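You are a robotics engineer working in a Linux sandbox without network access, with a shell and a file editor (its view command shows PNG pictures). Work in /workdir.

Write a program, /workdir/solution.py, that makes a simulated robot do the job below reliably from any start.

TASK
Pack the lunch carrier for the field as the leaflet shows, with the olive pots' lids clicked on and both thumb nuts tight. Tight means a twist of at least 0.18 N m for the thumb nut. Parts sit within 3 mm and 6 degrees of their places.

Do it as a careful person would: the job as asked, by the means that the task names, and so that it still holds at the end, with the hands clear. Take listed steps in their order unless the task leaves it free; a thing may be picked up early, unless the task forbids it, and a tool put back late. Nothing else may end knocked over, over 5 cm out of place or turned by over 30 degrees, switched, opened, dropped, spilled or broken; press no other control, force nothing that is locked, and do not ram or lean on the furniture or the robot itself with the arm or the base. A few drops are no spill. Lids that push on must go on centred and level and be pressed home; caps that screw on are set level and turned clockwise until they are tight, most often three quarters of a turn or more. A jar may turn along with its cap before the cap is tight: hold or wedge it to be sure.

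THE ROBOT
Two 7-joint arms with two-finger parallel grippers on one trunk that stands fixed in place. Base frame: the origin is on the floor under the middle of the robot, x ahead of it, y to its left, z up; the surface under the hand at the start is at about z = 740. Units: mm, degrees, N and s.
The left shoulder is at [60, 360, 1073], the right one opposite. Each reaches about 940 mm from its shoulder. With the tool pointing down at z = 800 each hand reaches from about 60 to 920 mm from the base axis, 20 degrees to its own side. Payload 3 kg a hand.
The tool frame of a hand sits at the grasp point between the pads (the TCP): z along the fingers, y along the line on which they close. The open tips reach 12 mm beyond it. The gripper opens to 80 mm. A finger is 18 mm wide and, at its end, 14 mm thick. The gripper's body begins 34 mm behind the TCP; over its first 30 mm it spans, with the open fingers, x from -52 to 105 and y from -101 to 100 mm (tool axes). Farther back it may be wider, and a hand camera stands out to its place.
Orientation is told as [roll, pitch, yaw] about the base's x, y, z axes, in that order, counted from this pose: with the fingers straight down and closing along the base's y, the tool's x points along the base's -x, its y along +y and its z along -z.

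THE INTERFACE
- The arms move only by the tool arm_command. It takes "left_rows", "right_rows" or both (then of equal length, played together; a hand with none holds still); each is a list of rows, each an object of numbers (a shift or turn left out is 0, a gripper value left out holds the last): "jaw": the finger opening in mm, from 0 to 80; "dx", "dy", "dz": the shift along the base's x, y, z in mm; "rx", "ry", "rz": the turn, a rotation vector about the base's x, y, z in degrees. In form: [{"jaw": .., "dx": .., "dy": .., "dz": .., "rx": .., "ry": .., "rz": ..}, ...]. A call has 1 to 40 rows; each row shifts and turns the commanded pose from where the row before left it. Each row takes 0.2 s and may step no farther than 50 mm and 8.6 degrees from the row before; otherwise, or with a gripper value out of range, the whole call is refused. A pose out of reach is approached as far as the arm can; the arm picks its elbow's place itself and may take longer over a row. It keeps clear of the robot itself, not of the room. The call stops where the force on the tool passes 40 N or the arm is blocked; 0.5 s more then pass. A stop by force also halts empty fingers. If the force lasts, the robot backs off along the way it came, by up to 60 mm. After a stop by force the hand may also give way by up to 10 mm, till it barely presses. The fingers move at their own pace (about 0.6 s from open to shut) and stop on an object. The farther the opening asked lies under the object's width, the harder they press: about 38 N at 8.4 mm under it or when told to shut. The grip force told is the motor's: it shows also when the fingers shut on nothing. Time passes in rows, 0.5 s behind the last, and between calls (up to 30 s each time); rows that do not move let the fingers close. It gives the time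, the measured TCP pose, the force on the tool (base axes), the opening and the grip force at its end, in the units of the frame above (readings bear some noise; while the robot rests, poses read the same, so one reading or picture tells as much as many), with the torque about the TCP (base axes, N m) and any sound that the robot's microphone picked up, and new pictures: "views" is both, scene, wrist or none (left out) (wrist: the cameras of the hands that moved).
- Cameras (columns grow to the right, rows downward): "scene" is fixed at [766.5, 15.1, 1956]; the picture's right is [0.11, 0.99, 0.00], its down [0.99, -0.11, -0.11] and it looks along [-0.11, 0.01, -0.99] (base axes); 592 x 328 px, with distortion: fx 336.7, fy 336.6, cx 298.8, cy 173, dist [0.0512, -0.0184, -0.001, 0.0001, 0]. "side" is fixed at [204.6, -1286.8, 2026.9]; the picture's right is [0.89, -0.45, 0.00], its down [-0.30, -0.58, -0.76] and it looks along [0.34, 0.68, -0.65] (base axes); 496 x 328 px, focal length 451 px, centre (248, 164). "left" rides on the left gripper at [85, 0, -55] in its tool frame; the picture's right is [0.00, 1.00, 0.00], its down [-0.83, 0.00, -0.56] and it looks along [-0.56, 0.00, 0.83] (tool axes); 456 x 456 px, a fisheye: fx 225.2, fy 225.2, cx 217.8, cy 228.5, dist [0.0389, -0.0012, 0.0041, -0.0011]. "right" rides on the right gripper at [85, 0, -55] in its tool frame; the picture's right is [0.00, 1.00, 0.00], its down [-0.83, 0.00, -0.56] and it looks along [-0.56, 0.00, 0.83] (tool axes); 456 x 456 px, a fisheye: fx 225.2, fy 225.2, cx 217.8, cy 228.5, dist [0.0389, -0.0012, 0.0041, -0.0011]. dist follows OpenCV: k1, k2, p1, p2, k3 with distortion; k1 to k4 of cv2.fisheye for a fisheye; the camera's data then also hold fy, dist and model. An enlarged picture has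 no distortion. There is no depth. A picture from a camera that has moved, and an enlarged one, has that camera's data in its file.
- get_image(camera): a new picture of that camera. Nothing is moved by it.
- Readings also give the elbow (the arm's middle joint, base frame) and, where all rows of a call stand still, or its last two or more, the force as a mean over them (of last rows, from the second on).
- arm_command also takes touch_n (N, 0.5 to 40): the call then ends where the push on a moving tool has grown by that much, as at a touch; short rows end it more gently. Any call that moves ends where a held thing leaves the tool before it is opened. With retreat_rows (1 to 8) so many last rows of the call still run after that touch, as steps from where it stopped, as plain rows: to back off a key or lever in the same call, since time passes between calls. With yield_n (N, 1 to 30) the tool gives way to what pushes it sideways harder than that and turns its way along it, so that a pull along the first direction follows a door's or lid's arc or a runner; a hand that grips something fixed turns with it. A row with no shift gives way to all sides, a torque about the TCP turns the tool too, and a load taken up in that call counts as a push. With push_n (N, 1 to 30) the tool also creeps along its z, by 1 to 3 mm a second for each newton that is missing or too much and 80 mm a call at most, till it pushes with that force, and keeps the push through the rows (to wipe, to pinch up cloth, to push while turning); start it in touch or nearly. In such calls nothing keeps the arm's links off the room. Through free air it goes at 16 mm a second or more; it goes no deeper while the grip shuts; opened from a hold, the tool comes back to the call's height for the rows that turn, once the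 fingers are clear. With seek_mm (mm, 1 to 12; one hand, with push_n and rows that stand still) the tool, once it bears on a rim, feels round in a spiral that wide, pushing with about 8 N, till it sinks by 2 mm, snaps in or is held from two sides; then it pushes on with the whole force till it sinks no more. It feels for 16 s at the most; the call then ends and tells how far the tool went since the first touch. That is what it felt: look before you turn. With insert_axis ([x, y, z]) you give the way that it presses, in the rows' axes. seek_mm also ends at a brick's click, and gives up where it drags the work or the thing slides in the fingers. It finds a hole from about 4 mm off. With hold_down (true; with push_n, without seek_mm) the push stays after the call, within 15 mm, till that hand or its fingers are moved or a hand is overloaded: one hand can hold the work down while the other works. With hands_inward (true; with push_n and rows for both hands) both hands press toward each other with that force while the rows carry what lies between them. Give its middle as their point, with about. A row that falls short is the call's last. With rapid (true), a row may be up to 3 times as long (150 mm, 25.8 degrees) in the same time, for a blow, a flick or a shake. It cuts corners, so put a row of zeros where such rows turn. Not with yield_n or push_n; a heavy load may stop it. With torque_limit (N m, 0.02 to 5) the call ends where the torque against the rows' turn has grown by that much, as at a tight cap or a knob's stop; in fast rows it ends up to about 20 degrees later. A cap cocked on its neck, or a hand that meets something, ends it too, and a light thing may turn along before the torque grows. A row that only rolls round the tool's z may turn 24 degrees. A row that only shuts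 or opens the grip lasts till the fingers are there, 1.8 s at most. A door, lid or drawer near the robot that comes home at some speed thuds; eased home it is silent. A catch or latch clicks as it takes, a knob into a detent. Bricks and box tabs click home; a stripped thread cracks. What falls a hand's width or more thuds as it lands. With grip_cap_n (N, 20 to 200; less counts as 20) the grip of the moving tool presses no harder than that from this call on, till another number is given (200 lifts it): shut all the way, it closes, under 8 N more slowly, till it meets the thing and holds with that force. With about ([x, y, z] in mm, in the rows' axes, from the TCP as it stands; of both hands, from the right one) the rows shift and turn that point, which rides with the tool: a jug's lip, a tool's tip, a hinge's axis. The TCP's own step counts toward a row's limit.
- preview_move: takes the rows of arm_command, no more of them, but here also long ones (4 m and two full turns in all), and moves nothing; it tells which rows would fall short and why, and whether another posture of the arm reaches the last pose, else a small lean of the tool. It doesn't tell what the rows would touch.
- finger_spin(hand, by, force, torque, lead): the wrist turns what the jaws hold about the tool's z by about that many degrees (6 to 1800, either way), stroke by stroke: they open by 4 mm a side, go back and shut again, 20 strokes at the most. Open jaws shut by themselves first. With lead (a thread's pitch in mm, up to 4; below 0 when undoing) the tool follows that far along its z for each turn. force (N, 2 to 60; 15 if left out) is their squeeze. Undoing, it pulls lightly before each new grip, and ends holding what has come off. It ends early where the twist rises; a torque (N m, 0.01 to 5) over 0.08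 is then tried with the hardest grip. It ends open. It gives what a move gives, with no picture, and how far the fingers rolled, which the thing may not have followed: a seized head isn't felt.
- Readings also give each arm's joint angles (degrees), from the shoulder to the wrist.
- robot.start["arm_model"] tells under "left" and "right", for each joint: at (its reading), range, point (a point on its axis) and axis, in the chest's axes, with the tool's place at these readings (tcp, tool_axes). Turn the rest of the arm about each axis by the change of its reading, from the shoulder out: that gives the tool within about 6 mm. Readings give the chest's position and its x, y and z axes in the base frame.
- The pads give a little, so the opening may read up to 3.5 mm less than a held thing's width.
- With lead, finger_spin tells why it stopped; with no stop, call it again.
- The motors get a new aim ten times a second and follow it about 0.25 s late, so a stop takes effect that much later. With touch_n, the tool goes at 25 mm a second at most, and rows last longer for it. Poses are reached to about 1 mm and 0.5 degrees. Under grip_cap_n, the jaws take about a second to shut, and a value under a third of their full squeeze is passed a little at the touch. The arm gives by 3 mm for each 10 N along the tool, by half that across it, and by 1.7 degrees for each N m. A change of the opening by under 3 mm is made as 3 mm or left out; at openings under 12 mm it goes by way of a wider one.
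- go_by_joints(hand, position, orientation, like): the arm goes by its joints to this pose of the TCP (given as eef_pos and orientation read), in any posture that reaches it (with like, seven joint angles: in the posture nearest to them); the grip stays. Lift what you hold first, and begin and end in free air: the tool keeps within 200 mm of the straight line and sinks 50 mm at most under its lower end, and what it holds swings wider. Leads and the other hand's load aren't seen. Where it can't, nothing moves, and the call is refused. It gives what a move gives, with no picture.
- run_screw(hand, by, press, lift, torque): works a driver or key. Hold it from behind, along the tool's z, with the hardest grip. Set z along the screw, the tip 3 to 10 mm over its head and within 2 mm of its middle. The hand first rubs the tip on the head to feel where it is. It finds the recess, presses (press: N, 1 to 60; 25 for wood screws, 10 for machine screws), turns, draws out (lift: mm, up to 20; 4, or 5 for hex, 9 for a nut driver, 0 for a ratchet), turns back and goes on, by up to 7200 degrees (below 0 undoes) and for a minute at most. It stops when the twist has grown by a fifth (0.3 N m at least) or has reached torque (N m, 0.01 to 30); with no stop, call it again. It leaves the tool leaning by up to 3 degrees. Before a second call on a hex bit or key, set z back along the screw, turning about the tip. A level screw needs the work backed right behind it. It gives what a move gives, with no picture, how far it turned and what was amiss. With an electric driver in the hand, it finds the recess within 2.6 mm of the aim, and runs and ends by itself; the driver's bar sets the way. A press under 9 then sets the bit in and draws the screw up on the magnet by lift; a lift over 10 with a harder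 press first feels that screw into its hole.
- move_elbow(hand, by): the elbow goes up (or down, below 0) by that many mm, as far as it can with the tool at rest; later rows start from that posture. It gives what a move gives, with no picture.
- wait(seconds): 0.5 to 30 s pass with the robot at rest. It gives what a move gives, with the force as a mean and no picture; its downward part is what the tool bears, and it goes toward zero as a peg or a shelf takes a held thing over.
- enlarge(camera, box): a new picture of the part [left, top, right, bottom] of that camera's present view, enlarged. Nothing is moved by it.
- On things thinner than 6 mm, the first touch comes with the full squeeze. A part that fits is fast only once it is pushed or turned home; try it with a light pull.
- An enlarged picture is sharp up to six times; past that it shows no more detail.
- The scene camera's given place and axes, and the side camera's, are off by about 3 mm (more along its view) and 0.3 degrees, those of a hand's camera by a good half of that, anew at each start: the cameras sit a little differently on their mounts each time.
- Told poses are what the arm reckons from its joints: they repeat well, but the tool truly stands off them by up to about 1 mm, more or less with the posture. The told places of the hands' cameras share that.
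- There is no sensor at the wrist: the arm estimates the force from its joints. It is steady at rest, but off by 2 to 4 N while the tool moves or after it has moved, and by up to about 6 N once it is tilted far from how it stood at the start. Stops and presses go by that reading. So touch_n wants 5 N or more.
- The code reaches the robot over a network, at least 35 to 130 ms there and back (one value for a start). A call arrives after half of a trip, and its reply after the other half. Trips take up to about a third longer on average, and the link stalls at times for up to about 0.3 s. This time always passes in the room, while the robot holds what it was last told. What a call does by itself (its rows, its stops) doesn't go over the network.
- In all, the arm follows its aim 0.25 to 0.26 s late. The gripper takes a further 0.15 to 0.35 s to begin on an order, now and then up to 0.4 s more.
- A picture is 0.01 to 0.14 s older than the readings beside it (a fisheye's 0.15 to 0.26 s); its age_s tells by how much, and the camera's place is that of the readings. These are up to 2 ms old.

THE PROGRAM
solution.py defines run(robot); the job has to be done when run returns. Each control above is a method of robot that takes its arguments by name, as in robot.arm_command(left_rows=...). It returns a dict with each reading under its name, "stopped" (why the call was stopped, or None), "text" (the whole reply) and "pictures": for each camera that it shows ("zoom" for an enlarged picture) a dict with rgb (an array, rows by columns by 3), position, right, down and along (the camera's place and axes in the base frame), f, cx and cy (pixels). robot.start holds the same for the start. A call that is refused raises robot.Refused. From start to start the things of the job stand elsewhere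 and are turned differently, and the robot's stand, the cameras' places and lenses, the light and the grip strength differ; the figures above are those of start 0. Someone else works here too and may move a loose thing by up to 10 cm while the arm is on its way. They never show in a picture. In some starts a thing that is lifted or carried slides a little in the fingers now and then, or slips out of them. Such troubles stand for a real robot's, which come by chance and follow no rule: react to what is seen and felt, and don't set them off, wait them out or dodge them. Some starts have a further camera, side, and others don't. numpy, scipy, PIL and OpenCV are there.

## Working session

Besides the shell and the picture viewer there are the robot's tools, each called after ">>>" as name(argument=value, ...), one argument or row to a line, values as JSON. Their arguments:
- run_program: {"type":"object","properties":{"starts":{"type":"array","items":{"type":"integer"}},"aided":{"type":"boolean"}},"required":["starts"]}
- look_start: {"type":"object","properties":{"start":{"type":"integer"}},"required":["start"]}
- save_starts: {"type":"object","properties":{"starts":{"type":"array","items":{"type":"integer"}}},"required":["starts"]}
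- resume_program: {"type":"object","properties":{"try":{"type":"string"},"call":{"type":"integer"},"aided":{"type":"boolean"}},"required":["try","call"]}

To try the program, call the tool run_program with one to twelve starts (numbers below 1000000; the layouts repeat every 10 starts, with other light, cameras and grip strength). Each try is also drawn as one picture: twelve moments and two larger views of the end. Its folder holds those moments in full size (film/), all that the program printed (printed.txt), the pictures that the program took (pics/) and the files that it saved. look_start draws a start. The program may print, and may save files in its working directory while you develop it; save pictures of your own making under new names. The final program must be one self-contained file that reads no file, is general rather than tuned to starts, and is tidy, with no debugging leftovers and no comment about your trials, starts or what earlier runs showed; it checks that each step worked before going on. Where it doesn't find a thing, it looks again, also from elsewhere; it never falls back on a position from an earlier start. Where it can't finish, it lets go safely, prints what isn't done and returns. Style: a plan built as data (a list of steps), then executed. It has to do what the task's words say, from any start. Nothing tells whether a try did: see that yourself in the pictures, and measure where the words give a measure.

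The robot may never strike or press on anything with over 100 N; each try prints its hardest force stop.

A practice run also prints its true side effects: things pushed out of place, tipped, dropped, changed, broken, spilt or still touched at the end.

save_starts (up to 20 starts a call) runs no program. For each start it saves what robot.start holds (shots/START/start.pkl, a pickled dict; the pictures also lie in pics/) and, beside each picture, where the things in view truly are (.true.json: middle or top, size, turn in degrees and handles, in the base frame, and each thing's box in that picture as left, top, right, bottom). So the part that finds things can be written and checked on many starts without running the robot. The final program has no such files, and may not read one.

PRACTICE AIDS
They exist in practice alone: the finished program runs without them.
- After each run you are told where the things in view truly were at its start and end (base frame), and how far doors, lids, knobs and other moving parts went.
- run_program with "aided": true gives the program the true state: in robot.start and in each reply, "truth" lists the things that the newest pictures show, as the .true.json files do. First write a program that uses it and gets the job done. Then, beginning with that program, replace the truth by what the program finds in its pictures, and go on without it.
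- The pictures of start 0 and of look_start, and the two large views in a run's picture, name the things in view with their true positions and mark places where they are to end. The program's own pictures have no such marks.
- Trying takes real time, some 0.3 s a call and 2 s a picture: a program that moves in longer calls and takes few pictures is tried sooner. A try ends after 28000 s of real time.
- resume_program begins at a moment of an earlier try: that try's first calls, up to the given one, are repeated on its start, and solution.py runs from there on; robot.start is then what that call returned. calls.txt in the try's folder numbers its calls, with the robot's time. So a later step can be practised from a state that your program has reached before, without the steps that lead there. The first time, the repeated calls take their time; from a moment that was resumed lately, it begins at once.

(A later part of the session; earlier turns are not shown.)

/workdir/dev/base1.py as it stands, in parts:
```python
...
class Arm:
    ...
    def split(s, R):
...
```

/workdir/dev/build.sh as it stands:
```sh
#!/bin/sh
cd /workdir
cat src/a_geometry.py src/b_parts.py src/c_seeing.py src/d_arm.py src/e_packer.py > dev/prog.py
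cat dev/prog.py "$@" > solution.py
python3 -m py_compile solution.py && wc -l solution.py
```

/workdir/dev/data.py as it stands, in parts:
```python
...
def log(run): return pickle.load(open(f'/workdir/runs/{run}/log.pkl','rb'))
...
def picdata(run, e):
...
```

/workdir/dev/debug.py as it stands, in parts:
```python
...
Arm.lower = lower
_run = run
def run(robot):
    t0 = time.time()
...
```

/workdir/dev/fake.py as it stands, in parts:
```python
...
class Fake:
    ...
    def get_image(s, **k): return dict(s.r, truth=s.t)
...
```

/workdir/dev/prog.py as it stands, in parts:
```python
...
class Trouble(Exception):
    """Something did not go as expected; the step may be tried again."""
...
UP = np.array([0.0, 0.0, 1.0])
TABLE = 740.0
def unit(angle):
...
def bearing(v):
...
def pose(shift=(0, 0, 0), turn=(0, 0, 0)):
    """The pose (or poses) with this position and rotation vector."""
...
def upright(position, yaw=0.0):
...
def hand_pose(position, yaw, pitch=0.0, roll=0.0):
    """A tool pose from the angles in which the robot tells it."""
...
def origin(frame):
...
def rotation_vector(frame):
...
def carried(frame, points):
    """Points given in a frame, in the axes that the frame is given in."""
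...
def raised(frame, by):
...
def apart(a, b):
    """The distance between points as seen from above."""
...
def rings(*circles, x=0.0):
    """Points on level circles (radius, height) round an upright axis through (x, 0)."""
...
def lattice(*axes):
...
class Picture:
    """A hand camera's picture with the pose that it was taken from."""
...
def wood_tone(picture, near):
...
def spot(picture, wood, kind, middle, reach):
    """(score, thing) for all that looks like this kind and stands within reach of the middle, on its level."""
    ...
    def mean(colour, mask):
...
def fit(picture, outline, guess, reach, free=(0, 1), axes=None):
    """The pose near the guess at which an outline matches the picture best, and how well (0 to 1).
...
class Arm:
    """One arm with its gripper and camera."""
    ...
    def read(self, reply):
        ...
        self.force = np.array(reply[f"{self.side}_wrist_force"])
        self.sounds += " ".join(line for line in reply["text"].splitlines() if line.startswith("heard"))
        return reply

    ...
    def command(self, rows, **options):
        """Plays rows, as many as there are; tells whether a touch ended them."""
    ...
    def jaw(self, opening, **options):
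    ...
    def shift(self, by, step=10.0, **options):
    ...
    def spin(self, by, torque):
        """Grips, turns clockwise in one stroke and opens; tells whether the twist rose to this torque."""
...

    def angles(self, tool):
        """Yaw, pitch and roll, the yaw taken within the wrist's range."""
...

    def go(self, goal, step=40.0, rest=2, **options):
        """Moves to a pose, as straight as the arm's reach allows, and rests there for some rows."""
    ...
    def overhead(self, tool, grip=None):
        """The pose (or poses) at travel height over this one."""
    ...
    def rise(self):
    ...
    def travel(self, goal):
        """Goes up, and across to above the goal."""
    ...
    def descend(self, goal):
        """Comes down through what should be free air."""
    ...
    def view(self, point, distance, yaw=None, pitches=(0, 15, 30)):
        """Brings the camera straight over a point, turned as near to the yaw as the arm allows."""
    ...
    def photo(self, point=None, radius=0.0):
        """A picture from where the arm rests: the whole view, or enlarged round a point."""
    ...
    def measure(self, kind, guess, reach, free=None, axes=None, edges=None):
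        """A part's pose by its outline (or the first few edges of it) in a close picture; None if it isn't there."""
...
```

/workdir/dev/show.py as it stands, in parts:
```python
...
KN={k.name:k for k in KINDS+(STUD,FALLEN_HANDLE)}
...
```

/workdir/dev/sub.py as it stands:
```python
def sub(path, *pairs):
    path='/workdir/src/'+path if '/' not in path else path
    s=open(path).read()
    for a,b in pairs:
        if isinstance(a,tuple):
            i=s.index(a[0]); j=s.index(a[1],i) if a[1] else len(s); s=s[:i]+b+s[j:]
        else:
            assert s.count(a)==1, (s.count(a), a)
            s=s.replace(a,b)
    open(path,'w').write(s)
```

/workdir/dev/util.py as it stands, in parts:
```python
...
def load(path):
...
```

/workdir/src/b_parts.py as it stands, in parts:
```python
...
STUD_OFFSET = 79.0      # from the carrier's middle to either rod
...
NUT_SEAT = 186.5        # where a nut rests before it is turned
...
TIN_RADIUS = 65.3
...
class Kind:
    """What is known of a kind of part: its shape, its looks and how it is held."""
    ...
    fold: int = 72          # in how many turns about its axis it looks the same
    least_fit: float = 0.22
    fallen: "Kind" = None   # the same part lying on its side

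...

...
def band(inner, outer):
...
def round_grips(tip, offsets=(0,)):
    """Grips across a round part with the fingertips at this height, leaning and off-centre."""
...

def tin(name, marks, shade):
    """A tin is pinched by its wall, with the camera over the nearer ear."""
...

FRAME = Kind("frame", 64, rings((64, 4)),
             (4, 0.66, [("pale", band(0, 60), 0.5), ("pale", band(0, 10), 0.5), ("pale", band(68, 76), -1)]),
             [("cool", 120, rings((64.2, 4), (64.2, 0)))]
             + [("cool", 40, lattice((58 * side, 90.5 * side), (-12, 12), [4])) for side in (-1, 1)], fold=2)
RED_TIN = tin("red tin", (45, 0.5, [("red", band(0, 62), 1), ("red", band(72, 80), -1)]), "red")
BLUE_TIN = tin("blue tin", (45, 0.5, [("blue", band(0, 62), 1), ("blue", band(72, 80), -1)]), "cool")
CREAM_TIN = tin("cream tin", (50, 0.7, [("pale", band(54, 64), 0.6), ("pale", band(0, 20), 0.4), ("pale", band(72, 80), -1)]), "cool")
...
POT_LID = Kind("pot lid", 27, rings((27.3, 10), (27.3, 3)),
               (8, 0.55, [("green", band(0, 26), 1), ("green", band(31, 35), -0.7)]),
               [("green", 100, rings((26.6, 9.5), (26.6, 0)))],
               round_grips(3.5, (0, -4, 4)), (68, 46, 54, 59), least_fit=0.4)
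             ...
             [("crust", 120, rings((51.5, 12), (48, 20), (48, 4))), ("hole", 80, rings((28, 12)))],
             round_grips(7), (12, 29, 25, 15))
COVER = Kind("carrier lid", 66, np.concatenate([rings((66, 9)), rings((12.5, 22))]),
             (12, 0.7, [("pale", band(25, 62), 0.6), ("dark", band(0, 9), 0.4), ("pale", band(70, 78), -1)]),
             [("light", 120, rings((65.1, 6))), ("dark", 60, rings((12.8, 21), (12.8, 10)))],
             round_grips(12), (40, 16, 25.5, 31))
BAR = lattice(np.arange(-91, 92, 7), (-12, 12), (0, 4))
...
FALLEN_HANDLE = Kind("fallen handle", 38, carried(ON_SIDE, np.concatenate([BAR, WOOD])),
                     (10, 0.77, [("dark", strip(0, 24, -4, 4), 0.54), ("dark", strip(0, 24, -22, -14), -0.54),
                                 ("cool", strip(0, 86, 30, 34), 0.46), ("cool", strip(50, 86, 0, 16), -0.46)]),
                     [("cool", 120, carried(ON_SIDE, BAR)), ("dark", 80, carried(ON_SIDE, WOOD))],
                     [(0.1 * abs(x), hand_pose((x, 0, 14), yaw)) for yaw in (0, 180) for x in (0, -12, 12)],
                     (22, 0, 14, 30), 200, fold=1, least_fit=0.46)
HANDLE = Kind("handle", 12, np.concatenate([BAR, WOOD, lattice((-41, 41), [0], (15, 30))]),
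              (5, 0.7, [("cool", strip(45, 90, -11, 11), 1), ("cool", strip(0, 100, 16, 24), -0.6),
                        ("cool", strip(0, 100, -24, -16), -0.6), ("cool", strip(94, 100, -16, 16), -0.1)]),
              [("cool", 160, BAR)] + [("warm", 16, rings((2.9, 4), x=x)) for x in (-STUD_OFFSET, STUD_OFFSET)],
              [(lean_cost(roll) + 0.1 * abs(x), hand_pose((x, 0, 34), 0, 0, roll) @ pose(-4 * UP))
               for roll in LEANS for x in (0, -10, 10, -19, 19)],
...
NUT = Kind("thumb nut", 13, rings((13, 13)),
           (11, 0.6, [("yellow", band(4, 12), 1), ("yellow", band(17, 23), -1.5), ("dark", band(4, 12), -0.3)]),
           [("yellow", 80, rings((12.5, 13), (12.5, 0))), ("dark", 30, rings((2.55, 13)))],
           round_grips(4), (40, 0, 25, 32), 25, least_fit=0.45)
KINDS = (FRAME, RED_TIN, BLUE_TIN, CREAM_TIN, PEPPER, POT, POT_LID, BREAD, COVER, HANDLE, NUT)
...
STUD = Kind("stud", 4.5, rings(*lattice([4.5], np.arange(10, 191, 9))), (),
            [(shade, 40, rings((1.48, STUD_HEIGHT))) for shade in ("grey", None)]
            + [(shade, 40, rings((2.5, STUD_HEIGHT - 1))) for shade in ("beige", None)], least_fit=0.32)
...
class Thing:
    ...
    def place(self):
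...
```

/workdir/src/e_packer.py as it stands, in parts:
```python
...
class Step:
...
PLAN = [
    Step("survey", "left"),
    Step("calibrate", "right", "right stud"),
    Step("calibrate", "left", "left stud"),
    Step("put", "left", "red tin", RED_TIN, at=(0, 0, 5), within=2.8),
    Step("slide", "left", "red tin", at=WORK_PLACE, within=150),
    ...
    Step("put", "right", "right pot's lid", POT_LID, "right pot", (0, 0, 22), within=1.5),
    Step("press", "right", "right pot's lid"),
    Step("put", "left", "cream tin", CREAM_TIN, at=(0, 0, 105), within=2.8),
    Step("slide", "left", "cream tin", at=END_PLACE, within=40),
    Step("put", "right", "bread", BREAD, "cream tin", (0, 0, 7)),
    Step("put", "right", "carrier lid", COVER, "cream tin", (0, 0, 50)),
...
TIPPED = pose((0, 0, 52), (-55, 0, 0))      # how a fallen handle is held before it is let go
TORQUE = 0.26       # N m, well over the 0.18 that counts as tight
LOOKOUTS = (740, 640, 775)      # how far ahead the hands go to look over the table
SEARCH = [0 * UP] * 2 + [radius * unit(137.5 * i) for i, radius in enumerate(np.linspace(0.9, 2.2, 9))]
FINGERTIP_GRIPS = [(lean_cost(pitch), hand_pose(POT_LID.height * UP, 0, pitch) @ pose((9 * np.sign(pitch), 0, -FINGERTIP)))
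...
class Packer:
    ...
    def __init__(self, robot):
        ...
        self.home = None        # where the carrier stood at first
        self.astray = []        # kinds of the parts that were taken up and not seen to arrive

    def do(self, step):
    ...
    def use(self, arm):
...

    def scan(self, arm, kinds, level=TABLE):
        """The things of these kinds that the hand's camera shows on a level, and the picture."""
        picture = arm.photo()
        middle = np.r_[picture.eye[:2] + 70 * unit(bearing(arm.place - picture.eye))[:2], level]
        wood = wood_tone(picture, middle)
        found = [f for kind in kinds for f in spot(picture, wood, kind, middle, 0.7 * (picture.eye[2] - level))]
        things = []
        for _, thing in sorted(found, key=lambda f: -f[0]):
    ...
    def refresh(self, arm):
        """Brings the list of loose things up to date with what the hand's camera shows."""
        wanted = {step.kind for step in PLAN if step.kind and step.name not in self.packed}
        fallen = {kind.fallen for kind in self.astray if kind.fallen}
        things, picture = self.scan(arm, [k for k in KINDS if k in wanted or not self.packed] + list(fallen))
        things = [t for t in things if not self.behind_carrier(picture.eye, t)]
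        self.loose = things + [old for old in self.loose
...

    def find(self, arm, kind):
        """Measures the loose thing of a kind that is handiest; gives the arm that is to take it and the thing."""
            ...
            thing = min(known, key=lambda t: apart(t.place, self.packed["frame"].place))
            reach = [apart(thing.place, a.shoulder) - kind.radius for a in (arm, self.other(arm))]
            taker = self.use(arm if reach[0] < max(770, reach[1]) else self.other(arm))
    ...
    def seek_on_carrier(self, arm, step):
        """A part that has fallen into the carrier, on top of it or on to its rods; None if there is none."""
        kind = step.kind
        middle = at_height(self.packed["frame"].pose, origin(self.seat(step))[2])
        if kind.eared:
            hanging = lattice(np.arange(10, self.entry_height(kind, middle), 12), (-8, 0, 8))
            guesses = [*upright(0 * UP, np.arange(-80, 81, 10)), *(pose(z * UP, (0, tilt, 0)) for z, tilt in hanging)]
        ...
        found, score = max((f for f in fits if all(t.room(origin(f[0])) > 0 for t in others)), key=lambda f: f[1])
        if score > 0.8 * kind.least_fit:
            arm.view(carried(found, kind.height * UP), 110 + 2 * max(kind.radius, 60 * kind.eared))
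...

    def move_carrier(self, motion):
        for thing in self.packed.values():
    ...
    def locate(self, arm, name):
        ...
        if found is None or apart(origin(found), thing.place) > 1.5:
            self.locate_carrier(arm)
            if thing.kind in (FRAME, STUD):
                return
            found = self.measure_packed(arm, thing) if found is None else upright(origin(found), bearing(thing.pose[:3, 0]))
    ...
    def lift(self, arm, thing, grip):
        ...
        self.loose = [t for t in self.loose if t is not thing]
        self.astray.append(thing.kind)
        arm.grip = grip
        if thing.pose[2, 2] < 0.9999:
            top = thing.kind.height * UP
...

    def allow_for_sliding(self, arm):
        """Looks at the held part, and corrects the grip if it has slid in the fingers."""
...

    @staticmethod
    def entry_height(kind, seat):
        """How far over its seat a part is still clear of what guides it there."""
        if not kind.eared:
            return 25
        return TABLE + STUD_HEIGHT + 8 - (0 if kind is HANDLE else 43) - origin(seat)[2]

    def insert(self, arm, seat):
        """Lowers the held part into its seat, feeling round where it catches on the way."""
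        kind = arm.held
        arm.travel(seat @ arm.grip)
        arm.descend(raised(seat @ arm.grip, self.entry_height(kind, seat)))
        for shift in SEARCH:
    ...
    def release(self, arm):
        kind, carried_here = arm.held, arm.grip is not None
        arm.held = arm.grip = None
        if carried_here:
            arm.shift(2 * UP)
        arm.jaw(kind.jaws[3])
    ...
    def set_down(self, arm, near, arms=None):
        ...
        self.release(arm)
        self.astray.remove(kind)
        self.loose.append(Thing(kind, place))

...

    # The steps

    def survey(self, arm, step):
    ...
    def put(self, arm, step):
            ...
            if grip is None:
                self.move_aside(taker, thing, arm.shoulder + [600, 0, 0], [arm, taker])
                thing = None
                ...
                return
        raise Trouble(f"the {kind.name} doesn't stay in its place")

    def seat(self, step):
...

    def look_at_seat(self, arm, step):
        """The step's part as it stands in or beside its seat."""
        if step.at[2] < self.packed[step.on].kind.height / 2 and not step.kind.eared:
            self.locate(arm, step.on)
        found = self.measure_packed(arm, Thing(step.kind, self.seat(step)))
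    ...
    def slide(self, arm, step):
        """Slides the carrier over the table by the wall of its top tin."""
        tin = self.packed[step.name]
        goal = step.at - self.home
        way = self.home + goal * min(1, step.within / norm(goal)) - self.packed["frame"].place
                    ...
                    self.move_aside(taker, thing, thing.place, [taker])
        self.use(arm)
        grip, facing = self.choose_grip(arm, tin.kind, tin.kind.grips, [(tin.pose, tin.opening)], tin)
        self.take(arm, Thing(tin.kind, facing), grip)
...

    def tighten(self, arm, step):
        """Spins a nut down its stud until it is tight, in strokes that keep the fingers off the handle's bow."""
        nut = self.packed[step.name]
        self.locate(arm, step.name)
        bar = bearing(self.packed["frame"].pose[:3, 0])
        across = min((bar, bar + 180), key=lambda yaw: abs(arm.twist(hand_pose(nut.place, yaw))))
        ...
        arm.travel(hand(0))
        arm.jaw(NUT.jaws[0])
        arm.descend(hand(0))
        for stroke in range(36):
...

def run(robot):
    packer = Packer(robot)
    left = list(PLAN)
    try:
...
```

```bash
cd /workdir/runs; sed -n "/== put right pot's lid/,/== put cream/p" 028_start33/dbg.txt | grep -v -E 'stud|stop:' | cut -c1-150 | head -30; sed -n "/== put red tin/,/== slide red/p" 028_start34/dbg.txt | grep -v -E 'stud|stop:' | cut -c1-150 | awk '{k=$1 $2; if (k!=p) print; p=k}' | head -40
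```

```text
== put right pot's lid (call 358)
  #360 p85 fit olive pot 0.92 at [765.  -30.4 802. ] yaw -88.4 d [-0.24  0.35] | err [-0.  -0.4  0. ] yaw -89.0 tilt 0
  #363 p87 fit pot lid 0.78 at [ 603.2 -309.7  740. ] yaw 0.0 d [-1.48 -0.79] | err [0.2 0.3 0. ] yaw -98.0 tilt 0
  grip pot lid [([-73.0, -15.0, -0.0], 2.2), ([-95.0, -15.0, 0.0], 39.7)]
  #367 p88 fit pot lid 0.67 at [ 602.7 -309.7  740. ] yaw -95.0 d [-0.   -0.47] | err [-0.3  0.3  0. ] yaw -98.0 tilt 0
  lowered: left 0.0 side [0.3 0.8] F [ 0.1 -0.9  1.6] gap 54.4
  #384 p89 fit pot lid 0.79 at [762.4 -30.1 824. ] yaw -88.4 d [-0.39 -2.54] | err [ 0.4 -0.1  0. ] yaw -76.0 tilt 0
  #391 p92 fit pot lid 0.78 at [762.3 -30.  824. ] yaw -88.8 d [-0.97 -1.74] | err [ 0.3 -0.   0. ] yaw -76.0 tilt 0
  grip pot lid [([-74.0, -10.0, -0.0], 1.1), ([-79.0, -10.0, 0.0], 1.2)]
  lowered: left 4.2 side [ 0.1 -0.2] F [-1.2 -2.1  0.2] gap 54.0
  #408 p93 hand pot lid 0.64 at [763.7 -30.7 836.9] yaw -73.7 d [-0.1  -0.69  1.26] | err [-0.3  0.3  1.9] yaw -68.0 tilt 2
  lowered: left 3.3 side [-0.4 -0.4] F [-0.1 -1.3  0.3] gap 54.0
  #412 p94 hand pot lid 0.65 at [763.8 -30.6 836.2] yaw -73.7 d [-0.48 -0.47  2.93] | err [-0.2  0.4  2.2] yaw -67.0 tilt 4
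  lowered: left 3.8 side [ 0.2 -0.1] F [-0.3 -0.5  0.4] gap 54.0
  #419 p95 hand pot lid 0.65 at [764.7 -29.6 837.3] yaw -73.7 d [ 0.05 -1.25  0.59] | err [-0.3  0.4  1.3] yaw -67.0 tilt 2
  lowered: left 0.9 side [0. 0.] F [ 1.5 -0.9  1.6] gap 54.0
  #430 p96 fit pot lid 0.78 at [763.5 -30.5 824. ] yaw -88.8 d [-0.46 -0.64] | err [ 0.5 -0.5  0. ] yaw -68.0 tilt 0
== press right pot's lid (call 430)
  grip pot lid [([-49.0, -10.0, 0.0], 6.0)]
  lowered: left 0.9 side [0.6 0.2] F [-0.7 -1.1  1.2] gap 0.0
    heard: snap
== put cream tin (call 442)
== put red tin (call 59)
  #66 p30 fit red tin 0.66 at [802.9 230.6 740. ] yaw 90.5 d [ 1.06 -0.85  0.5 ] | err [-0.1  0.6  0. ] yaw -89.0 tilt 0
  grip red tin [([-115.0, -0.0, 0.0], 15.1), ([-112.0, -0.0, 0.0], 34.7)]
  #70 p31 fit red tin 0.45 at [802.4 230.8 740. ] yaw 90.3 d [ 0.21  0.4  -0.24] | err [-0.6  0.8  0. ] yaw -89.0 tilt 0
put red tin: the red tin has left the fingers
  #81 p34 fit red tin 0.32 at [814.6  18.7 745. ] yaw -173.7 d [-3.29  1.05 -1.33] | err [2.6 0.7 0. ] yaw -93.0 tilt 0
  #83 p35 fit red tin 0.49 at [812.1  20.3 739.4] yaw -92.4 d [-1.55  0.4  -5.63  0.02  0.25] | err [ 1.1  1.3 -0.6] yaw -92.0 tilt 0
  grip red tin [([-115.0, -0.0, 0.0], 15.1), ([-115.0, 0.0, -0.0], 14.6)]
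  lowered: left -3.7 side [-0.5 -0.1] F [ 1.2  0.1 -0.5] gap 4.6
put red tin: the red tin meets nothing in its seat
  grip red tin [([-113.0, -0.0, 0.0], 28.8)]
  lowered: left -5.2 side [ 0.6 -0.4] F [ 0.   0.8 -0.4] gap 4.6
  #114 p38 fit red tin 0.03 at [815.9  22.1 745. ] yaw -173.6 d [-4.23 -1.8  -3.06] | err [3.9 2.1 5. ] yaw -90.0 tilt 0
  #117 p40 fit red tin 0.65 at [809.2 247.6 740. ] yaw 92.1 d [ 1.25 -0.39  0.12] | err [ 0.2 -0.4  0. ] yaw -88.0 tilt 0
  grip red tin [([-114.0, -0.0, 0.0], 15.1), ([-111.0, -0.0, 0.0], 36.3)]
  #121 p41 fit red tin 0.46 at [808.2 248.  740. ] yaw 91.8 d [ 0.51  0.91 -0.32] | err [-0.8  0.   0. ] yaw -88.0 tilt 0
  lowered: left 1.4 side [ 1.  -0.5] F [-0.1 -0.7  2.1] gap 4.6
  #139 p42 fit red tin 0.56 at [811.6  20.4 745. ] yaw -90.6 d [-0.69 -0.49] | err [-0.4  0.4  0. ] yaw -90.0 tilt 0
== slide red tin (call 139)
```

```bash
cd /workdir; cat dev/fake.py; python3 - <<'E'
import cv2,glob,numpy as np
ims=[cv2.imread(f) for s in (1,28) for f in glob.glob(f'/workdir/runs/028_start{s if s>9 else 30+s}/pics/000_scene.png')]
cv2.imwrite('/workdir/tmp/m.png',np.hstack(ims)); print(len(ims))
E
```

```text
import sys, json, pickle, numpy as np, importlib.util
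from scipy.spatial.transform import Rotation as Rot
class Fake:
    class Refused(Exception): pass
    def __init__(s, n):
        s.start = pickle.load(open(f'/workdir/shots/{n}/start.pkl','rb')); s.r = dict(s.start)
        s.t = json.load(open(f'/workdir/shots/{n}/pics/000_scene.true.json'))['things']
    def arm_command(s, **k):
        r = dict(s.r)
        for side in ('left','right'):
            for w in k.get(side+'_rows', []):
                d=np.array([w.get(a,0) for a in ('dx','dy','dz')]); v=np.array([w.get(a,0) for a in ('rx','ry','rz')])
                assert np.linalg.norm(d)<=50 and np.linalg.norm(v)<=8.6
                r[side+'_eef_pos'] = np.array(r[side+'_eef_pos'])+d
                r[side+'_orientation'] = (Rot.from_rotvec(v,degrees=True)*Rot.from_euler('xyz',r[side+'_orientation'],degrees=True)).as_euler('xyz',degrees=True)
        s.r = r; return r
    def get_image(s, **k): return dict(s.r, truth=s.t)
    def enlarge(s, **k): return dict(s.r, pictures={'zoom':None})
if __name__=="__main__":
    sys.path.insert(0,'/workdir'); import solution; solution.run(Fake(sys.argv[1]))
2
```

View /workdir/tmp/m.png

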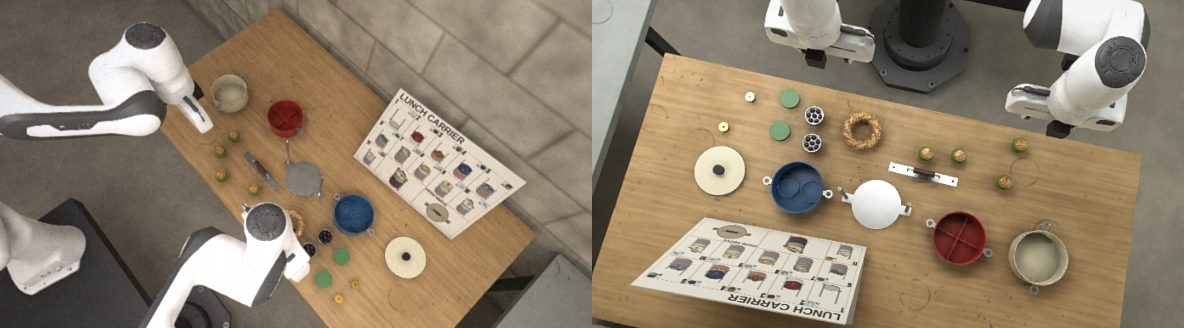

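```bash
cd /workdir; cat > dev/losses.py <<'E'
import re,sys,glob
for f in sorted(x for a in sys.argv[1:] for x in glob.glob(f'/workdir/runs/{a}*/texts.txt')):
    B=re.split(r'\n(?=#\d+ )',open(f).read()); g=lambda k,b:(re.search(k+r': (.*)',b) or [0,''])[1]; held=None
    for b in B:
        h='left' if 'left' in b.split('\n')[0] else 'right'; gap=g(h+'_finger_gap',b)
        if not gap: continue
        if 'grip_cap_n' in b.split('\n')[0]: held=(h,float(gap),float(g('clock',b)),g(h+'_eef_pos',b))
        elif not re.search(r'None\)',b.split('\n')[0]): held=None
        elif held and held[0]==h and (abs(float(gap)-held[1])>3 or 'left the tool' in b):
            print(f.split('/')[3],b.split()[0],held[1],held[3],'after',round(float(g('clock',b))-held[2],1),'at',g(h+'_eef_pos',b),gap,g('stopped',b)[:18],g('heard',b)); held=None
E
python3 dev/losses.py 024 028
```

```text
024_start24 #613 26.0 [658.6, -353.1, 756.1] after 4.9 at [688.4, -280.2, 991.4] 10.4  thud
024_start24 #720 26.0 [712.0, -332.2, 755.7] after 7.3 at [596.6, 143.6, 991.0] 7.2  thud
024_start24 #746 24.8 [680.1, 79.7, 756.1] after 1.5 at [680.6, 79.5, 796.9] 2.0  
024_start28 #84 4.8 [799.9, 277.5, 788.4] after 12.8 at [752.1, 44.9, 939.7] 0.0  
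024_start29 #709 14.1 [694.1, 164.2, 778.2] after 1.6 at [693.8, 163.9, 823.9] 0.0  
024_start29 #882 26.2 [579.3, 213.7, 756.3] after 3.5 at [579.3, 213.9, 934.2] 4.8  thud
028_start24 #744 26.4 [715.4, -421.0, 755.2] after 7.1 at [613.3, 54.5, 991.4] 3.2  thud
028_start34 #75 4.6 [744.4, 254.9, 788.4] after 5.6 at [753.3, 46.3, 994.3] 0.0  
028_start34 #358 47.3 [599.6, -168.6, 771.8] after 1.6 at [600.0, -168.3, 822.4] 42.7  
028_start38 #546 13.9 [775.6, 209.2, 777.2] after 1.4 at [774.9, 209.1, 825.7] 0.0  
```

```bash
cd /workdir; python3 - <<'E'
import re,glob,numpy as np
R=[]
for f in glob.glob('runs/02[48]_*/texts.txt'):
    B=re.split(r'\n(?=#\d+ )',open(f).read()); g=lambda k,b:(re.search(k+r': (.*)',b) or [0,''])[1]
    for i in range(3,len(B)):
        l=B[i].split('\n')[0]
        if "(12, {'dx': 0.0, 'dy': 0.0, 'dz': -12.0" in l and re.search(r"'dz': -1[67]\.",B[i-1].split('\n')[0]):
            h='left' if 'left' in l else 'right'; p=[np.array(eval(g(h+'_eef_pos',B[j]))) for j in (i-2,i-1,i)]
            R.append(np.r_[(p[1]-p[0])[:2],(p[2]-p[1])[:2],float(g(h+'_finger_gap',B[i])),'touch_n' in B[i-2].split('\n')[0]])
R=np.array(R)
for name,m in (('all',R[:,4]>0),('pepper',abs(R[:,4]-38.5)<3),('nut/bread/cover',abs(R[:,4]-25)<3),('lid',abs(R[:,4]-54)<3),('no settle',R[:,5]==1),('settled',R[:,5]==0)):
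    r=R[m]; print(name,len(r),r[:,:4].mean(0).round(2),r[:,:4].std(0).round(2),[np.corrcoef(r[:,a],r[:,a+2])[0,1].round(2) for a in (0,1)])
E
grep -B3 snap runs/028_*/dbg.txt | grep -c '== press'; awk '/^== /{s=$2} /snap/{print s}' runs/02[48]_*/dbg.txt | sort | uniq -c
cat > tmp/ih.py <<'E'
import sys; sys.path.insert(0,'dev')
from show import *
import glob
np.set_printoptions(precision=1,suppress=True)
for d in sorted(glob.glob('runs/028_*')):
    run=d[5:]
    for e in log(run):
        if e['axes'] is None: continue
        P=Picture(picdata(run,e),e['camera']); k=KN[e['name']]
        f,s=fit(P,k.outline,e['guess'],9,(2,4),e['axes']); D=inv(e['axes'])@f@inv(e['guess'])@e['axes']
        print(run[-2:],e['name'],'%.2f/%.2f'%(s,e['score']),'z %.1f pitch %.1f'%(D[2,3],rotation_vector(D)[1]),end='; ')
E
python3 tmp/ih.py
```

```text
all 204 [ 0.05 -0.02  0.12  0.06] [0.32 0.35 0.34 0.3 ] [np.float64(-0.44), np.float64(-0.38)]
pepper 55 [-0.02 -0.03  0.19 -0.06] [0.32 0.34 0.35 0.29] [np.float64(-0.35), np.float64(-0.41)]
nut/bread/cover 79 [ 0.1  -0.03  0.03  0.06] [0.3  0.35 0.34 0.3 ] [np.float64(-0.41), np.float64(-0.39)]
lid 36 [-0.01  0.01  0.1   0.19] [0.34 0.38 0.34 0.28] [np.float64(-0.75), np.float64(-0.38)]
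no settle 56 [ 0.14 -0.03  0.04  0.06] [0.28 0.32 0.36 0.29] [np.float64(-0.54), np.float64(-0.58)]
settled 148 [ 0.01 -0.02  0.15  0.06] [0.33 0.35 0.33 0.31] [np.float64(-0.39), np.float64(-0.31)]
1
     40 pressTraceback (most recent call last):
  File "/workdir/tmp/ih.py", line 2, in <module>
    from show import *
  File "/workdir/dev/show.py", line 2, in <module>
    from data import *; from prog import *
                        ^^^^^^^^^^^^^^^^^^
  File "/workdir/dev/prog.py", line 16, in <module>
    from scipy.ndimage import gaussian_filter1d
    from ._support_alternative_backends import *
    from scipy._lib._array_api import (
        is_cupy, is_jax, scipy_namespace_for, SCIPY_ARRAY_API
    )
    from scipy._lib.array_api_compat import (
    ...<11 lines>...
    )
    from numpy import *  # noqa: F403  # pyright: ignore[reportWildcardImportFromLibrary]
    ^^^^^^^^^^^^^^^^^^^
  File "<frozen importlib._bootstrap>", line 1418, in _handle_fromlist
  File "<frozen importlib._bootstrap>", line 1420, in _handle_fromlist
    import numpy.f2py as f2py
    from . import diagnose, f2py2e
    from . import (
    ...<8 lines>...
    )
    from .crackfortran import markoutercomma
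    from pathlib import Path
    from ._local import *
    import ntpath
  File "<frozen importlib._bootstrap>", line 1360, in _find_and_load
  File "<frozen importlib._bootstrap>", line 1331, in _find_and_load_unlocked
  File "<frozen importlib._bootstrap>", line 935, in _load_unlocked
  File "<frozen importlib._bootstrap>", line 1176, in exec_module
  File "<frozen ntpath>", line 172, in <module>
  File "/workdir/tmp/nt.py", line 3, in <module>
    run,step=sys.argv[1:3]
    ^^^^^^^^
ValueError: not enough values to unpack (expected 2, got 0)
```

```bash
cd /workdir; mv tmp/nt.py tmp/nutturn.py; rm -rf tmp/__pycache__; python3 tmp/ih.py 2>&1 | tail -3; echo; python3 - <<'E'
import sys,glob,collections; sys.path.insert(0,'dev')
from data import *
S=collections.defaultdict(list)
for d in glob.glob('runs/02[48]_*'):
    for e in log(d[5:]):
        if e['axes'] is not None or not e['truth'] : continue
        p=e['found'][:3,3]
        ok=e['name']=='stud' and e['score']>0.25 or any(np.linalg.norm(np.r_[o['centre'][:2],o['foot_top_z'][0]]-p)<3.5 for o in e['truth'])
        v=e['camera'][:3,3]-p; ob=np.hypot(*v[:2])/v[2]>0.3
        if ok: S[e['name'],'table' if p[2]<741 else 'packed','obl' if ob else 'top'].append(e['score'])
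for k in sorted(S): print(*k,len(S[k]),np.percentile(S[k],[0,5,50]).round(2),end='; ')
E
```

```text
24 carrier lid 0.54/0.56 z 4.8 pitch -0.3; 29 olive pot 0.88/0.89 z 2.6 pitch 0.4; 29 cream tin 0.20/0.20 z -5.2 pitch -2.0; 31 blue tin 0.40/0.39 z 0.5 pitch 0.0; 31 blue tin 0.41/0.40 z 0.6 pitch -0.1; 31 blue tin 0.42/0.42 z 0.8 pitch -0.5; 33 pot lid 0.64/0.64 z -0.8 pitch 1.3; 33 pot lid 0.65/0.65 z -0.9 pitch 3.3; 33 pot lid 0.65/0.65 z -1.2 pitch 0.6; 33 thumb nut 0.72/0.75 z 0.3 pitch 1.3; 34 carrier lid 0.50/0.55 z 5.9 pitch -0.4; 36 olive pot 0.86/0.86 z 2.3 pitch 0.2; 36 cream tin 0.19/0.22 z 5.6 pitch 4.8; 36 cream tin 0.28/0.30 z 6.7 pitch 5.3; 36 cream tin 0.19/0.19 z -4.3 pitch -2.7; 38 olive pot 0.90/0.90 z 2.2 pitch -0.2; 39 pot lid 0.57/0.57 z -2.4 pitch 5.9; 39 pot lid 0.54/0.56 z -1.6 pitch 4.8; 39 pot lid 0.43/0.57 z 6.2 pitch -13.5; 39 pot lid 0.51/0.54 z -0.8 pitch 4.7; 39 thumb nut 0.72/0.74 z 2.1 pitch -3.1; 
blue tin packed top 101 [0.82 0.84 0.86]; blue tin table obl 20 [0.51 0.51 0.54]; blue tin table top 22 [0.78 0.78 0.79]; bread packed top 26 [0.3  0.3  0.33]; bread table obl 30 [0.23 0.24 0.27]; bread table top 31 [0.31 0.32 0.33]; carrier lid packed top 20 [0.84 0.84 0.87]; carrier lid table obl 20 [0.65 0.65 0.71]; carrier lid table top 20 [0.86 0.87 0.88]; cream tin packed top 260 [0.44 0.5  0.58]; cream tin table obl 20 [0.42 0.45 0.48]; cream tin table top 20 [0.67 0.68 0.7 ]; frame table top 20 [0.57 0.58 0.6 ]; handle packed top 19 [0.57 0.59 0.61]; handle table obl 26 [0.57 0.57 0.61]; handle table top 32 [0.69 0.73 0.77]; olive pot packed top 87 [0.76 0.89 0.91]; olive pot table obl 41 [0.76 0.77 0.8 ]; olive pot table top 41 [0.86 0.87 0.88]; pepper packed top 85 [0.59 0.61 0.69]; pepper table obl 80 [0.45 0.48 0.51]; pepper table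 top 82 [0.57 0.62 0.64]; pot lid packed top 47 [0.69 0.71 0.79]; pot lid table obl 41 [0.63 0.67 0.69]; pot lid table top 43 [0.77 0.78 0.78]; red tin packed top 201 [0.32 0.36 0.54]; red tin table obl 22 [0.39 0.4  0.46]; red tin table top 33 [0.49 0.64 0.66]; stud table top 952 [0.25 0.46 0.56]; thumb nut packed obl 190 [0.69 0.74 0.8 ]; thumb nut packed top 68 [0.29 0.79 0.81]; thumb nut table obl 35 [0.73 0.74 0.77]; thumb nut table top 37 [0.49 0.68 0.79]; 
```

```bash
cd /workdir; rm -rf tmp/src_028; cp -r src tmp/src_028; cd dev; python3 - <<'E'
from sub import sub
sub('b_parts.py',
('    least_fit: float = 0.22\n','    least_fit: float = 0.33\n'),
(('def tin(name, marks, shade):','FRAME = Kind('),'''def tin(name, marks, shade, **more):
    """A tin is pinched by its wall: best upright with the camera over the nearer ear, else leaning, for more reach."""
    def pinch(angle, side, pitch):
        return hand_pose(63.5 * unit(angle) + 48 * UP, angle + 90 * side, pitch)

    ears = [edge for x in (-STUD_OFFSET, STUD_OFFSET)
            for edge in (("cool", 24, rings((10.8, 45.5), x=x)), ("warm", 24, rings((5.4, 45.5), x=x)))]
    grips = [(0.1 * abs(abs(angle - 90) - 23), pinch(angle, np.sign(90 - angle), 0)) for angle in (55, 67, 113, 125)]
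    grips += [(3.5 + 0.06 * abs(pitch), pinch(90 + angle, side, pitch))
              for angle, side, pitch in lattice((-66, -45, -23, 23, 45, 66), (-1, 1), (0, -15, 15, -28, 28, 40, 50))]
    return Kind(name, TIN_RADIUS, rings((62, 54), (62, 44), (62, 30), (66, 54), (65, 30), (65, 10)), marks,
                [(shade, 120, rings((65.1, 53), (64, 0)))] + ears, grips, (20, 0, 4.5, 14), 200, fold=2, **more)


'''),
('("red", band(72, 80), -1)]), "red")','("red", band(72, 80), -1)]), "red", least_fit=0.22)'),
('round_grips(7), (12, 29, 25, 15))','round_grips(7), (12, 29, 25, 15), least_fit=0.19)'),
('round_grips(12), (40, 16, 25.5, 31))','round_grips(12), (40, 16, 25.5, 31), least_fit=0.45)'),
)
sub('d_arm.py',
('''        self.sounds += ''','''        self.torque = reply[f"{self.side}_ft_torque"][2]
        self.sounds += '''),
('''    def angles(self, tool):''','''    def try_torque(self):
        """Grips hard and turns a little clockwise; gives the torque held, by which the reading drops as the jaws open."""
        opening = self.gap
        self.jaw(0, grip_cap_n=200)
        self.command([{"rz": -1.0}] * 8)
        loaded = self.torque
        self.jaw(opening)
        return loaded - self.torque

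    def angles(self, tool):'''))
sub('e_packer.py',
('''    Step("press", "right", "right pot's lid"),
''','''    Step("press", "right", "right pot's lid"),
    Step("centre", "right", "left pot's lid", POT_LID, "blue tin", (-31.5, 0, 28)),
    Step("centre", "right", "right pot's lid", POT_LID, "blue tin", (31.5, 0, 28)),
'''),
('''TORQUE = 0.26       # N m, well over the 0.18 that counts as tight
''','''TORQUE = 0.26       # N m, at which spinning a nut ends
TIGHT = 0.22        # N m that a nut then has to hold: the 0.18 asked for, and a margin for the reading
'''),
('''        self.astray = []        # kinds of the parts that were taken up and not seen to arrive
''',''),
(('''        wanted = {step.kind for step''','''        things = [t for t in things if not self.behind'''),'''        kinds = [kind for kind in KINDS if self.wanted(kind) or not self.packed]
        if self.packed and HANDLE in kinds and not any(t.kind is HANDLE for t in self.loose):
            kinds.append(FALLEN_HANDLE)
        things, picture = self.scan(arm, kinds)
'''),
('''    def scan(self, arm, kinds, level=TABLE):
        """The things of these kinds that the hand's camera shows on a level, and the picture."""
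        picture = arm.photo()
        middle = np.r_[picture.eye[:2] + 70 * unit(bearing(arm.place - picture.eye))[:2], level]
        wood = wood_tone(picture, middle)
        found = [f for kind in kinds for f in spot(picture, wood, kind, middle, 0.7 * (picture.eye[2] - level))]
''','''    def wanted(self, kind):
        """How many parts of a kind are still to be packed."""
        return len({step.name for step in PLAN if step.kind is kind} - set(self.packed))

    def known(self, kind):
        return [t for t in self.loose if t.kind in (kind, kind.fallen)]

    def missing(self, kind):
        return len(self.known(kind)) < self.wanted(kind)

    @staticmethod
    def scan(arm, kinds):
        """The things of these kinds that the hand's camera shows on the table, and the picture."""
        picture = arm.photo()
        middle = np.r_[picture.eye[:2] + 70 * unit(bearing(arm.place - picture.eye))[:2], TABLE]
        wood = wood_tone(picture, middle)
        found = [f for kind in kinds for f in spot(picture, wood, kind, middle, 0.7 * (picture.eye[2] - TABLE))]
'''),
(('''    def find(self, arm, kind):''','''            reach = [apart'''),'''    def search(self, arm, kind):
        """Looks over the table from more and more places, as long as a part of this kind is missing."""
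        for x in LOOKOUTS:
            if self.missing(kind):
                self.look_round(arm, x)
        for hand, y in itertools.product((self.other(arm), arm), (70, 330)):
            if self.missing(kind):
                self.use(hand).view(np.array([FAR_LOOKOUT, y * hand.sign, TABLE]), 320)
                self.refresh(hand)
        self.use(arm)

    def find(self, arm, kind):
        """Measures the loose thing of a kind that is handiest; gives the arm that is to take it and the thing."""
        for _ in range(5):
            if not self.known(kind):
                self.search(arm, kind)
            if not self.known(kind):
                break
            thing = min(self.known(kind), key=lambda t: apart(t.place, self.packed["frame"].place))
'''),
('''LOOKOUTS = (740, 640, 775)      # how far ahead the hands go to look over the table
''','''LOOKOUTS = (740, 640)       # how far ahead the hands go to look over the table
FAR_LOOKOUT = 880           # and their cameras, to look behind the carrier
'''),
(('''        if score > 0.8 * kind.least_fit:''','''    def move_carrier'''),'''        return self.measure_stray(arm, kind, found) if score > 0.6 * kind.least_fit else None

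    @staticmethod
    def measure_stray(arm, kind, guess):
        """A part that may lean, measured from above and then from the front for its height; None if it isn't there."""
        distance, stray = 110 + 2 * max(kind.radius, 60 * kind.eared), None
        lean = (4, 5) if kind.eared else (3, 4)
        for slant, reach, free in ((0, 8, (0, 1, 2)), (0, 5, (0, 1, *lean)), (0.55, 10, (2,)), (0.55, 4, (2, *lean))):
            middle = carried(guess, kind.height / 2 * UP)
            arm.view(middle + [-slant * distance, 0, kind.height / 2], distance)
            picture = arm.photo(middle, norm(kind.body, axis=1).max() + 30 * kind.eared + 12)
            found, score = fit(picture, kind.outline, guess, reach, free, upright(middle, bearing(guess[:3, 0])))
            if score > kind.least_fit or not slant:
                guess = found
            if score > kind.least_fit:
                stray = Thing(kind, found)
        return stray

'''),
('''        self.astray.append(thing.kind)
        arm.grip = grip
        if thing.pose[2, 2] < 0.9999:''','''        arm.grip = grip
        if thing.kind.eared and thing.pose[2, 2] < 0.9999:'''),
(('''    def allow_for_sliding''','''    @staticmethod
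    def entry_height'''),'''    @staticmethod
    def allow_for_sliding(arm):
        """Corrects the grip by how far the held part is seen to have slid along the fingers or tipped between them."""
        seen = arm.measure(arm.held, arm.pose @ inv(arm.grip), 9, (0, 2, 4), arm.pose)
        if seen is None:
            return
        slid, sight = inv(arm.pose) @ seen @ arm.grip, origin(arm.lens_on_tool)
        slid = pose(-sight * origin(slid)[0] / sight[0]) @ slid     # one picture tells depth poorly
        if abs(origin(slid)[2]) > 1.3 or norm(rotation_vector(slid)) > 3:
            arm.grip = arm.grip @ inv(slid)

'''),
('''        kind, carried_here = arm.held, arm.grip is not None
        arm.held = arm.grip = None
        if carried_here:
''','''        """Eases off and lets go. A nut stays pressed down, as it is only just on its stud."""
        kind, carried_here = arm.held, arm.grip is not None
        arm.held = arm.grip = None
        if carried_here and kind is not NUT:
'''),
('''        self.astray.remove(kind)
        self.loose.append(Thing(kind, place))''','''        self.loose.append(Thing(kind, place))'''),
('''    # The steps
''','''    def drag(self, arm, thing, way):
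        """Slides a thing over what it stands on."""
        grip, facing = self.choose_grip(arm, thing.kind, thing.kind.grips, [(thing.pose, thing.opening)], thing)
        self.take(arm, Thing(thing.kind, facing), grip)
        arm.shift(way, step=4)
        self.release(arm)

    # The steps
'''),
('''        kind = step.kind
        self.locate(arm, step.on)
        thing = self.seek_on_carrier(arm, step) if kind in self.astray else None
''','''        kind, handy, thing = step.kind, arm.shoulder + [600, 0, 0], None
        self.search(arm, kind)
        stray = self.missing(kind) and self.seek_on_carrier(arm, step)
        if stray:
            self.move_aside(arm, stray, handy, [arm])
        self.locate(arm, step.on)
'''),
('self.move_aside(taker, thing, arm.shoulder + [600, 0, 0], [arm, taker])','self.move_aside(taker, thing, handy, [arm, taker])'),
('''            self.astray.remove(kind)
            if apart(thing.place, origin(self.seat(step))) < step.within:''','''            if apart(thing.place, origin(self.seat(step))) < step.within or "snap" in arm.sounds:'''),
('''                return
        raise Trouble(f"the {kind.name} doesn't stay in its place")''','''                return
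            if not self.stands_inside(step):
                break
        raise Trouble(f"the {kind.name} doesn't stay in its place")'''),
('''        """The step's part as it stands in or beside its seat."""
        if step.at[2] < self.packed[step.on].kind.height / 2 and not step.kind.eared:
''','''        """The step's part as it stands in or beside its seat."""
        if self.stands_inside(step):
'''),
('''    def look_at_seat(self''','''    def stands_inside(self, step):
        """Whether the step's part goes into a tin, and so leaves what it stands on in view."""
        return step.at[2] + step.kind.height < self.packed[step.on].kind.height

    def look_at_seat(self'''),
('''        tin = self.packed[step.name]
        goal =''','''        self.locate(arm, step.name)
        goal ='''),
(('''        self.use(arm)
        grip, facing''','''        self.locate_carrier(arm)

    def press'''),'''        self.drag(self.use(arm), self.packed[step.name], way)
        self.move_carrier(pose(way))
'''),
('''    def tighten(self''','''    def centre(self, arm, step):
        """Looks whether a closed pot still stands in its seat, and nudges it back if not."""
        lid = self.packed[step.name] = self.look_at_seat(arm, step)
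        way = origin(self.seat(step)) - lid.place
        if norm(way) > step.within:
            self.drag(arm, lid, way)
            raise Trouble("the pot had been pushed off its seat")

    def tighten(self'''),
(('''        arm.jaw(NUT.jaws[0])
''','''

def run(robot)'''),'''        arm.jaw(NUT.jaws[0], grip_cap_n=200)
        arm.descend(hand(0))
        for _ in range(14):
            look()
            if nut.place[2] < TABLE + NUT_SEAT - 3.5 and arm.try_torque() > TIGHT:
                return arm.rise()
            for _ in range(3):
                arm.go(hand(48))
                if arm.spin(96, TORQUE):
                    break
        raise Trouble("the nut doesn't get tight")
'''))
sub('/workdir/dev/debug.py',('_run = run\n','''_try = Arm.try_torque
def try_torque(self):
    t = _try(self); print(f"  TORQUE {t:.2f}"); return t
Arm.try_torque = try_torque
_run = run
'''))
E
cd ..; dev/build.sh dev/debug.py; grep -n astray src/*
cat > tmp/reach.py <<'E'
import sys,pickle; sys.path.insert(0,'dev')
from prog import *; from fake import Fake
r=Fake(0); p=Packer(r)
fr=upright((810,20,740),-90)
p.packed={"frame":Thing(FRAME,fr),"left stud":Thing(STUD,fr@pose((-79,0,0))),"right stud":Thing(STUD,fr@pose((79,0,0)))}
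for kind,side,y,yaws in ((RED_TIN,'left',230,(90,75)),(CREAM_TIN,'left',450,(0,30)),(BLUE_TIN,'right',-190,(90,)),(COVER,'right',-400,(0,)),(HANDLE,'left',200,(90,))):
  for yaw in yaws:
    out=[]
    for x in range(820,1021,20):
        t=Thing(kind,upright((x,y,740),yaw)); p.loose=[t]; p.first_seen=[t]; a=p.arms[side]
        try: a.view(t.place,290); v=''
        except Trouble: v='V'
        try: g,P=p.choose_grip(a,kind,kind.grips,[(t.pose,t.opening)],t); s=str(int(round(a.angles(P@g)[1])))
        except Trouble: s='X'
        out.append(f'{x}:{s}{v}')
    print(kind.name,yaw,*out)
E
python3 tmp/reach.py
```

```text
1396 solution.py
red tin 90 820:0 840:0 860:0 880:0 900:0 920:-15 940:-28 960:40 980:X 1000:XV 1020:XV
red tin 75 820:0 840:0 860:0 880:0 900:0 920:-15 940:-28 960:40 980:X 1000:XV 1020:XV
cream tin 0 820:0 840:0 860:0 880:0 900:0 920:-15 940:-28 960:40 980:X 1000:XV 1020:XV
cream tin 30 820:0 840:0 860:0 880:0 900:0 920:-15 940:-28 960:40 980:X 1000:XV 1020:XV
blue tin 90 820:0 840:0 860:0 880:0 900:0 920:-28 940:-28 960:50 980:XV 1000:XV 1020:XV
carrier lid 0 820:0 840:0 860:-5 880:-10 900:-15 920:-28 940:X 960:X 980:X 1000:XV 1020:XV
handle 90 820:X 840:X 860:X 880:X 900:X 920:X 940:X 960:X 980:X 1000:XV 1020:XV
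```

```bash
cd /workdir/dev; python3 - <<'E'
from sub import sub
sub('b_parts.py',('-28, 28, 40, 50))]','-28, 28, 40))]'))
E
cat > inject.py <<'E'

# ======================= injected drops
import os
_insert = Packer.insert
INJ = {}
def insert(self, arm, seat):
    if not INJ:
        key = round(self.robot.start["pictures"]["left"]["cx"] + 1000 * round(self.robot.start["pictures"]["right"]["cx"], 1), 1)
        INJ["rng"] = np.random.default_rng(int(key * 10) + SALT); INJ["on"] = key not in NATURAL; print("  key", key, INJ["on"])
    rng, kind = INJ["rng"], arm.held
    if INJ["on"] and STATE["step"] not in INJ:
        INJ[STATE["step"]] = 1
        if rng.random() < CHANCE.get(kind.name, 0.5):
            goal = seat @ arm.grip; top = arm.overhead(goal); back = unit(bearing(arm.place - origin(top)))
            if rng.random() < 0.55:
                d = rng.uniform(0, 90); arm.travel(pose(d * back) @ top); how = f"short {d:.0f}"
            else:
                h = rng.uniform(self.entry_height(kind, seat), origin(top - goal)[2]); arm.travel(goal); arm.descend(raised(goal, h)); how = f"over {h:.0f}"
            print("  INJECT", kind.name, how)
            arm.held = arm.grip = None; arm.jaw(kind.jaws[0]); self.robot.wait(seconds=1.5)
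            t = self.robot.get_image(camera="scene").get("truth") or []
            print("  LANDED", [(o["centre"], o["tilt"]) for o in t if o["name"] == NAMES[kind.name] and apart(o["centre"], origin(goal)) < 170])
            raise Trouble(f"INJ {kind.name}")
    return _insert(self, arm, seat)
Packer.insert = insert
NAMES = {"frame":"carrier frame","red tin":"red lunch tin","blue tin":"blue lunch tin","cream tin":"cream lunch tin","pepper":"stuffed pepper","olive pot":"olive pot","pot lid":"olive pot lid","bread":"sesame bread ring","carrier lid":"carrier lid","handle":"carrier handle","thumb nut":"thumb nut"}
TRIES = 4
E
cd ..; python3 - <<'E'
import json
def key(n):
    c=lambda s:json.load(open(f'/workdir/runs/028_start{n}/pics/000_{s}.json'))['cx']
    return round(c('left')+1000*round(c('right'),1),1)
print({n:key(n) for n in (28,33,37,38)})
open('/workdir/tmp/inj_cfg.py','w').write(f"\nNATURAL = {[key(n) for n in (28,33,37)]}\nSALT = 0\nCHANCE = {{'pepper':0.15,'olive pot':0.2,'pot lid':0.25,'red tin':0.3,'blue tin':0.35,'cream tin':0.45,'bread':0.6,'carrier lid':0.7,'handle':0.8,'thumb nut':0.9}}\n")
E
dev/build.sh dev/debug.py dev/inject.py tmp/inj_cfg.py
```

```text
{28: 218017.8, 33: 218017.8, 37: 218017.8, 38: 218017.8}
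1427 solution.py
```

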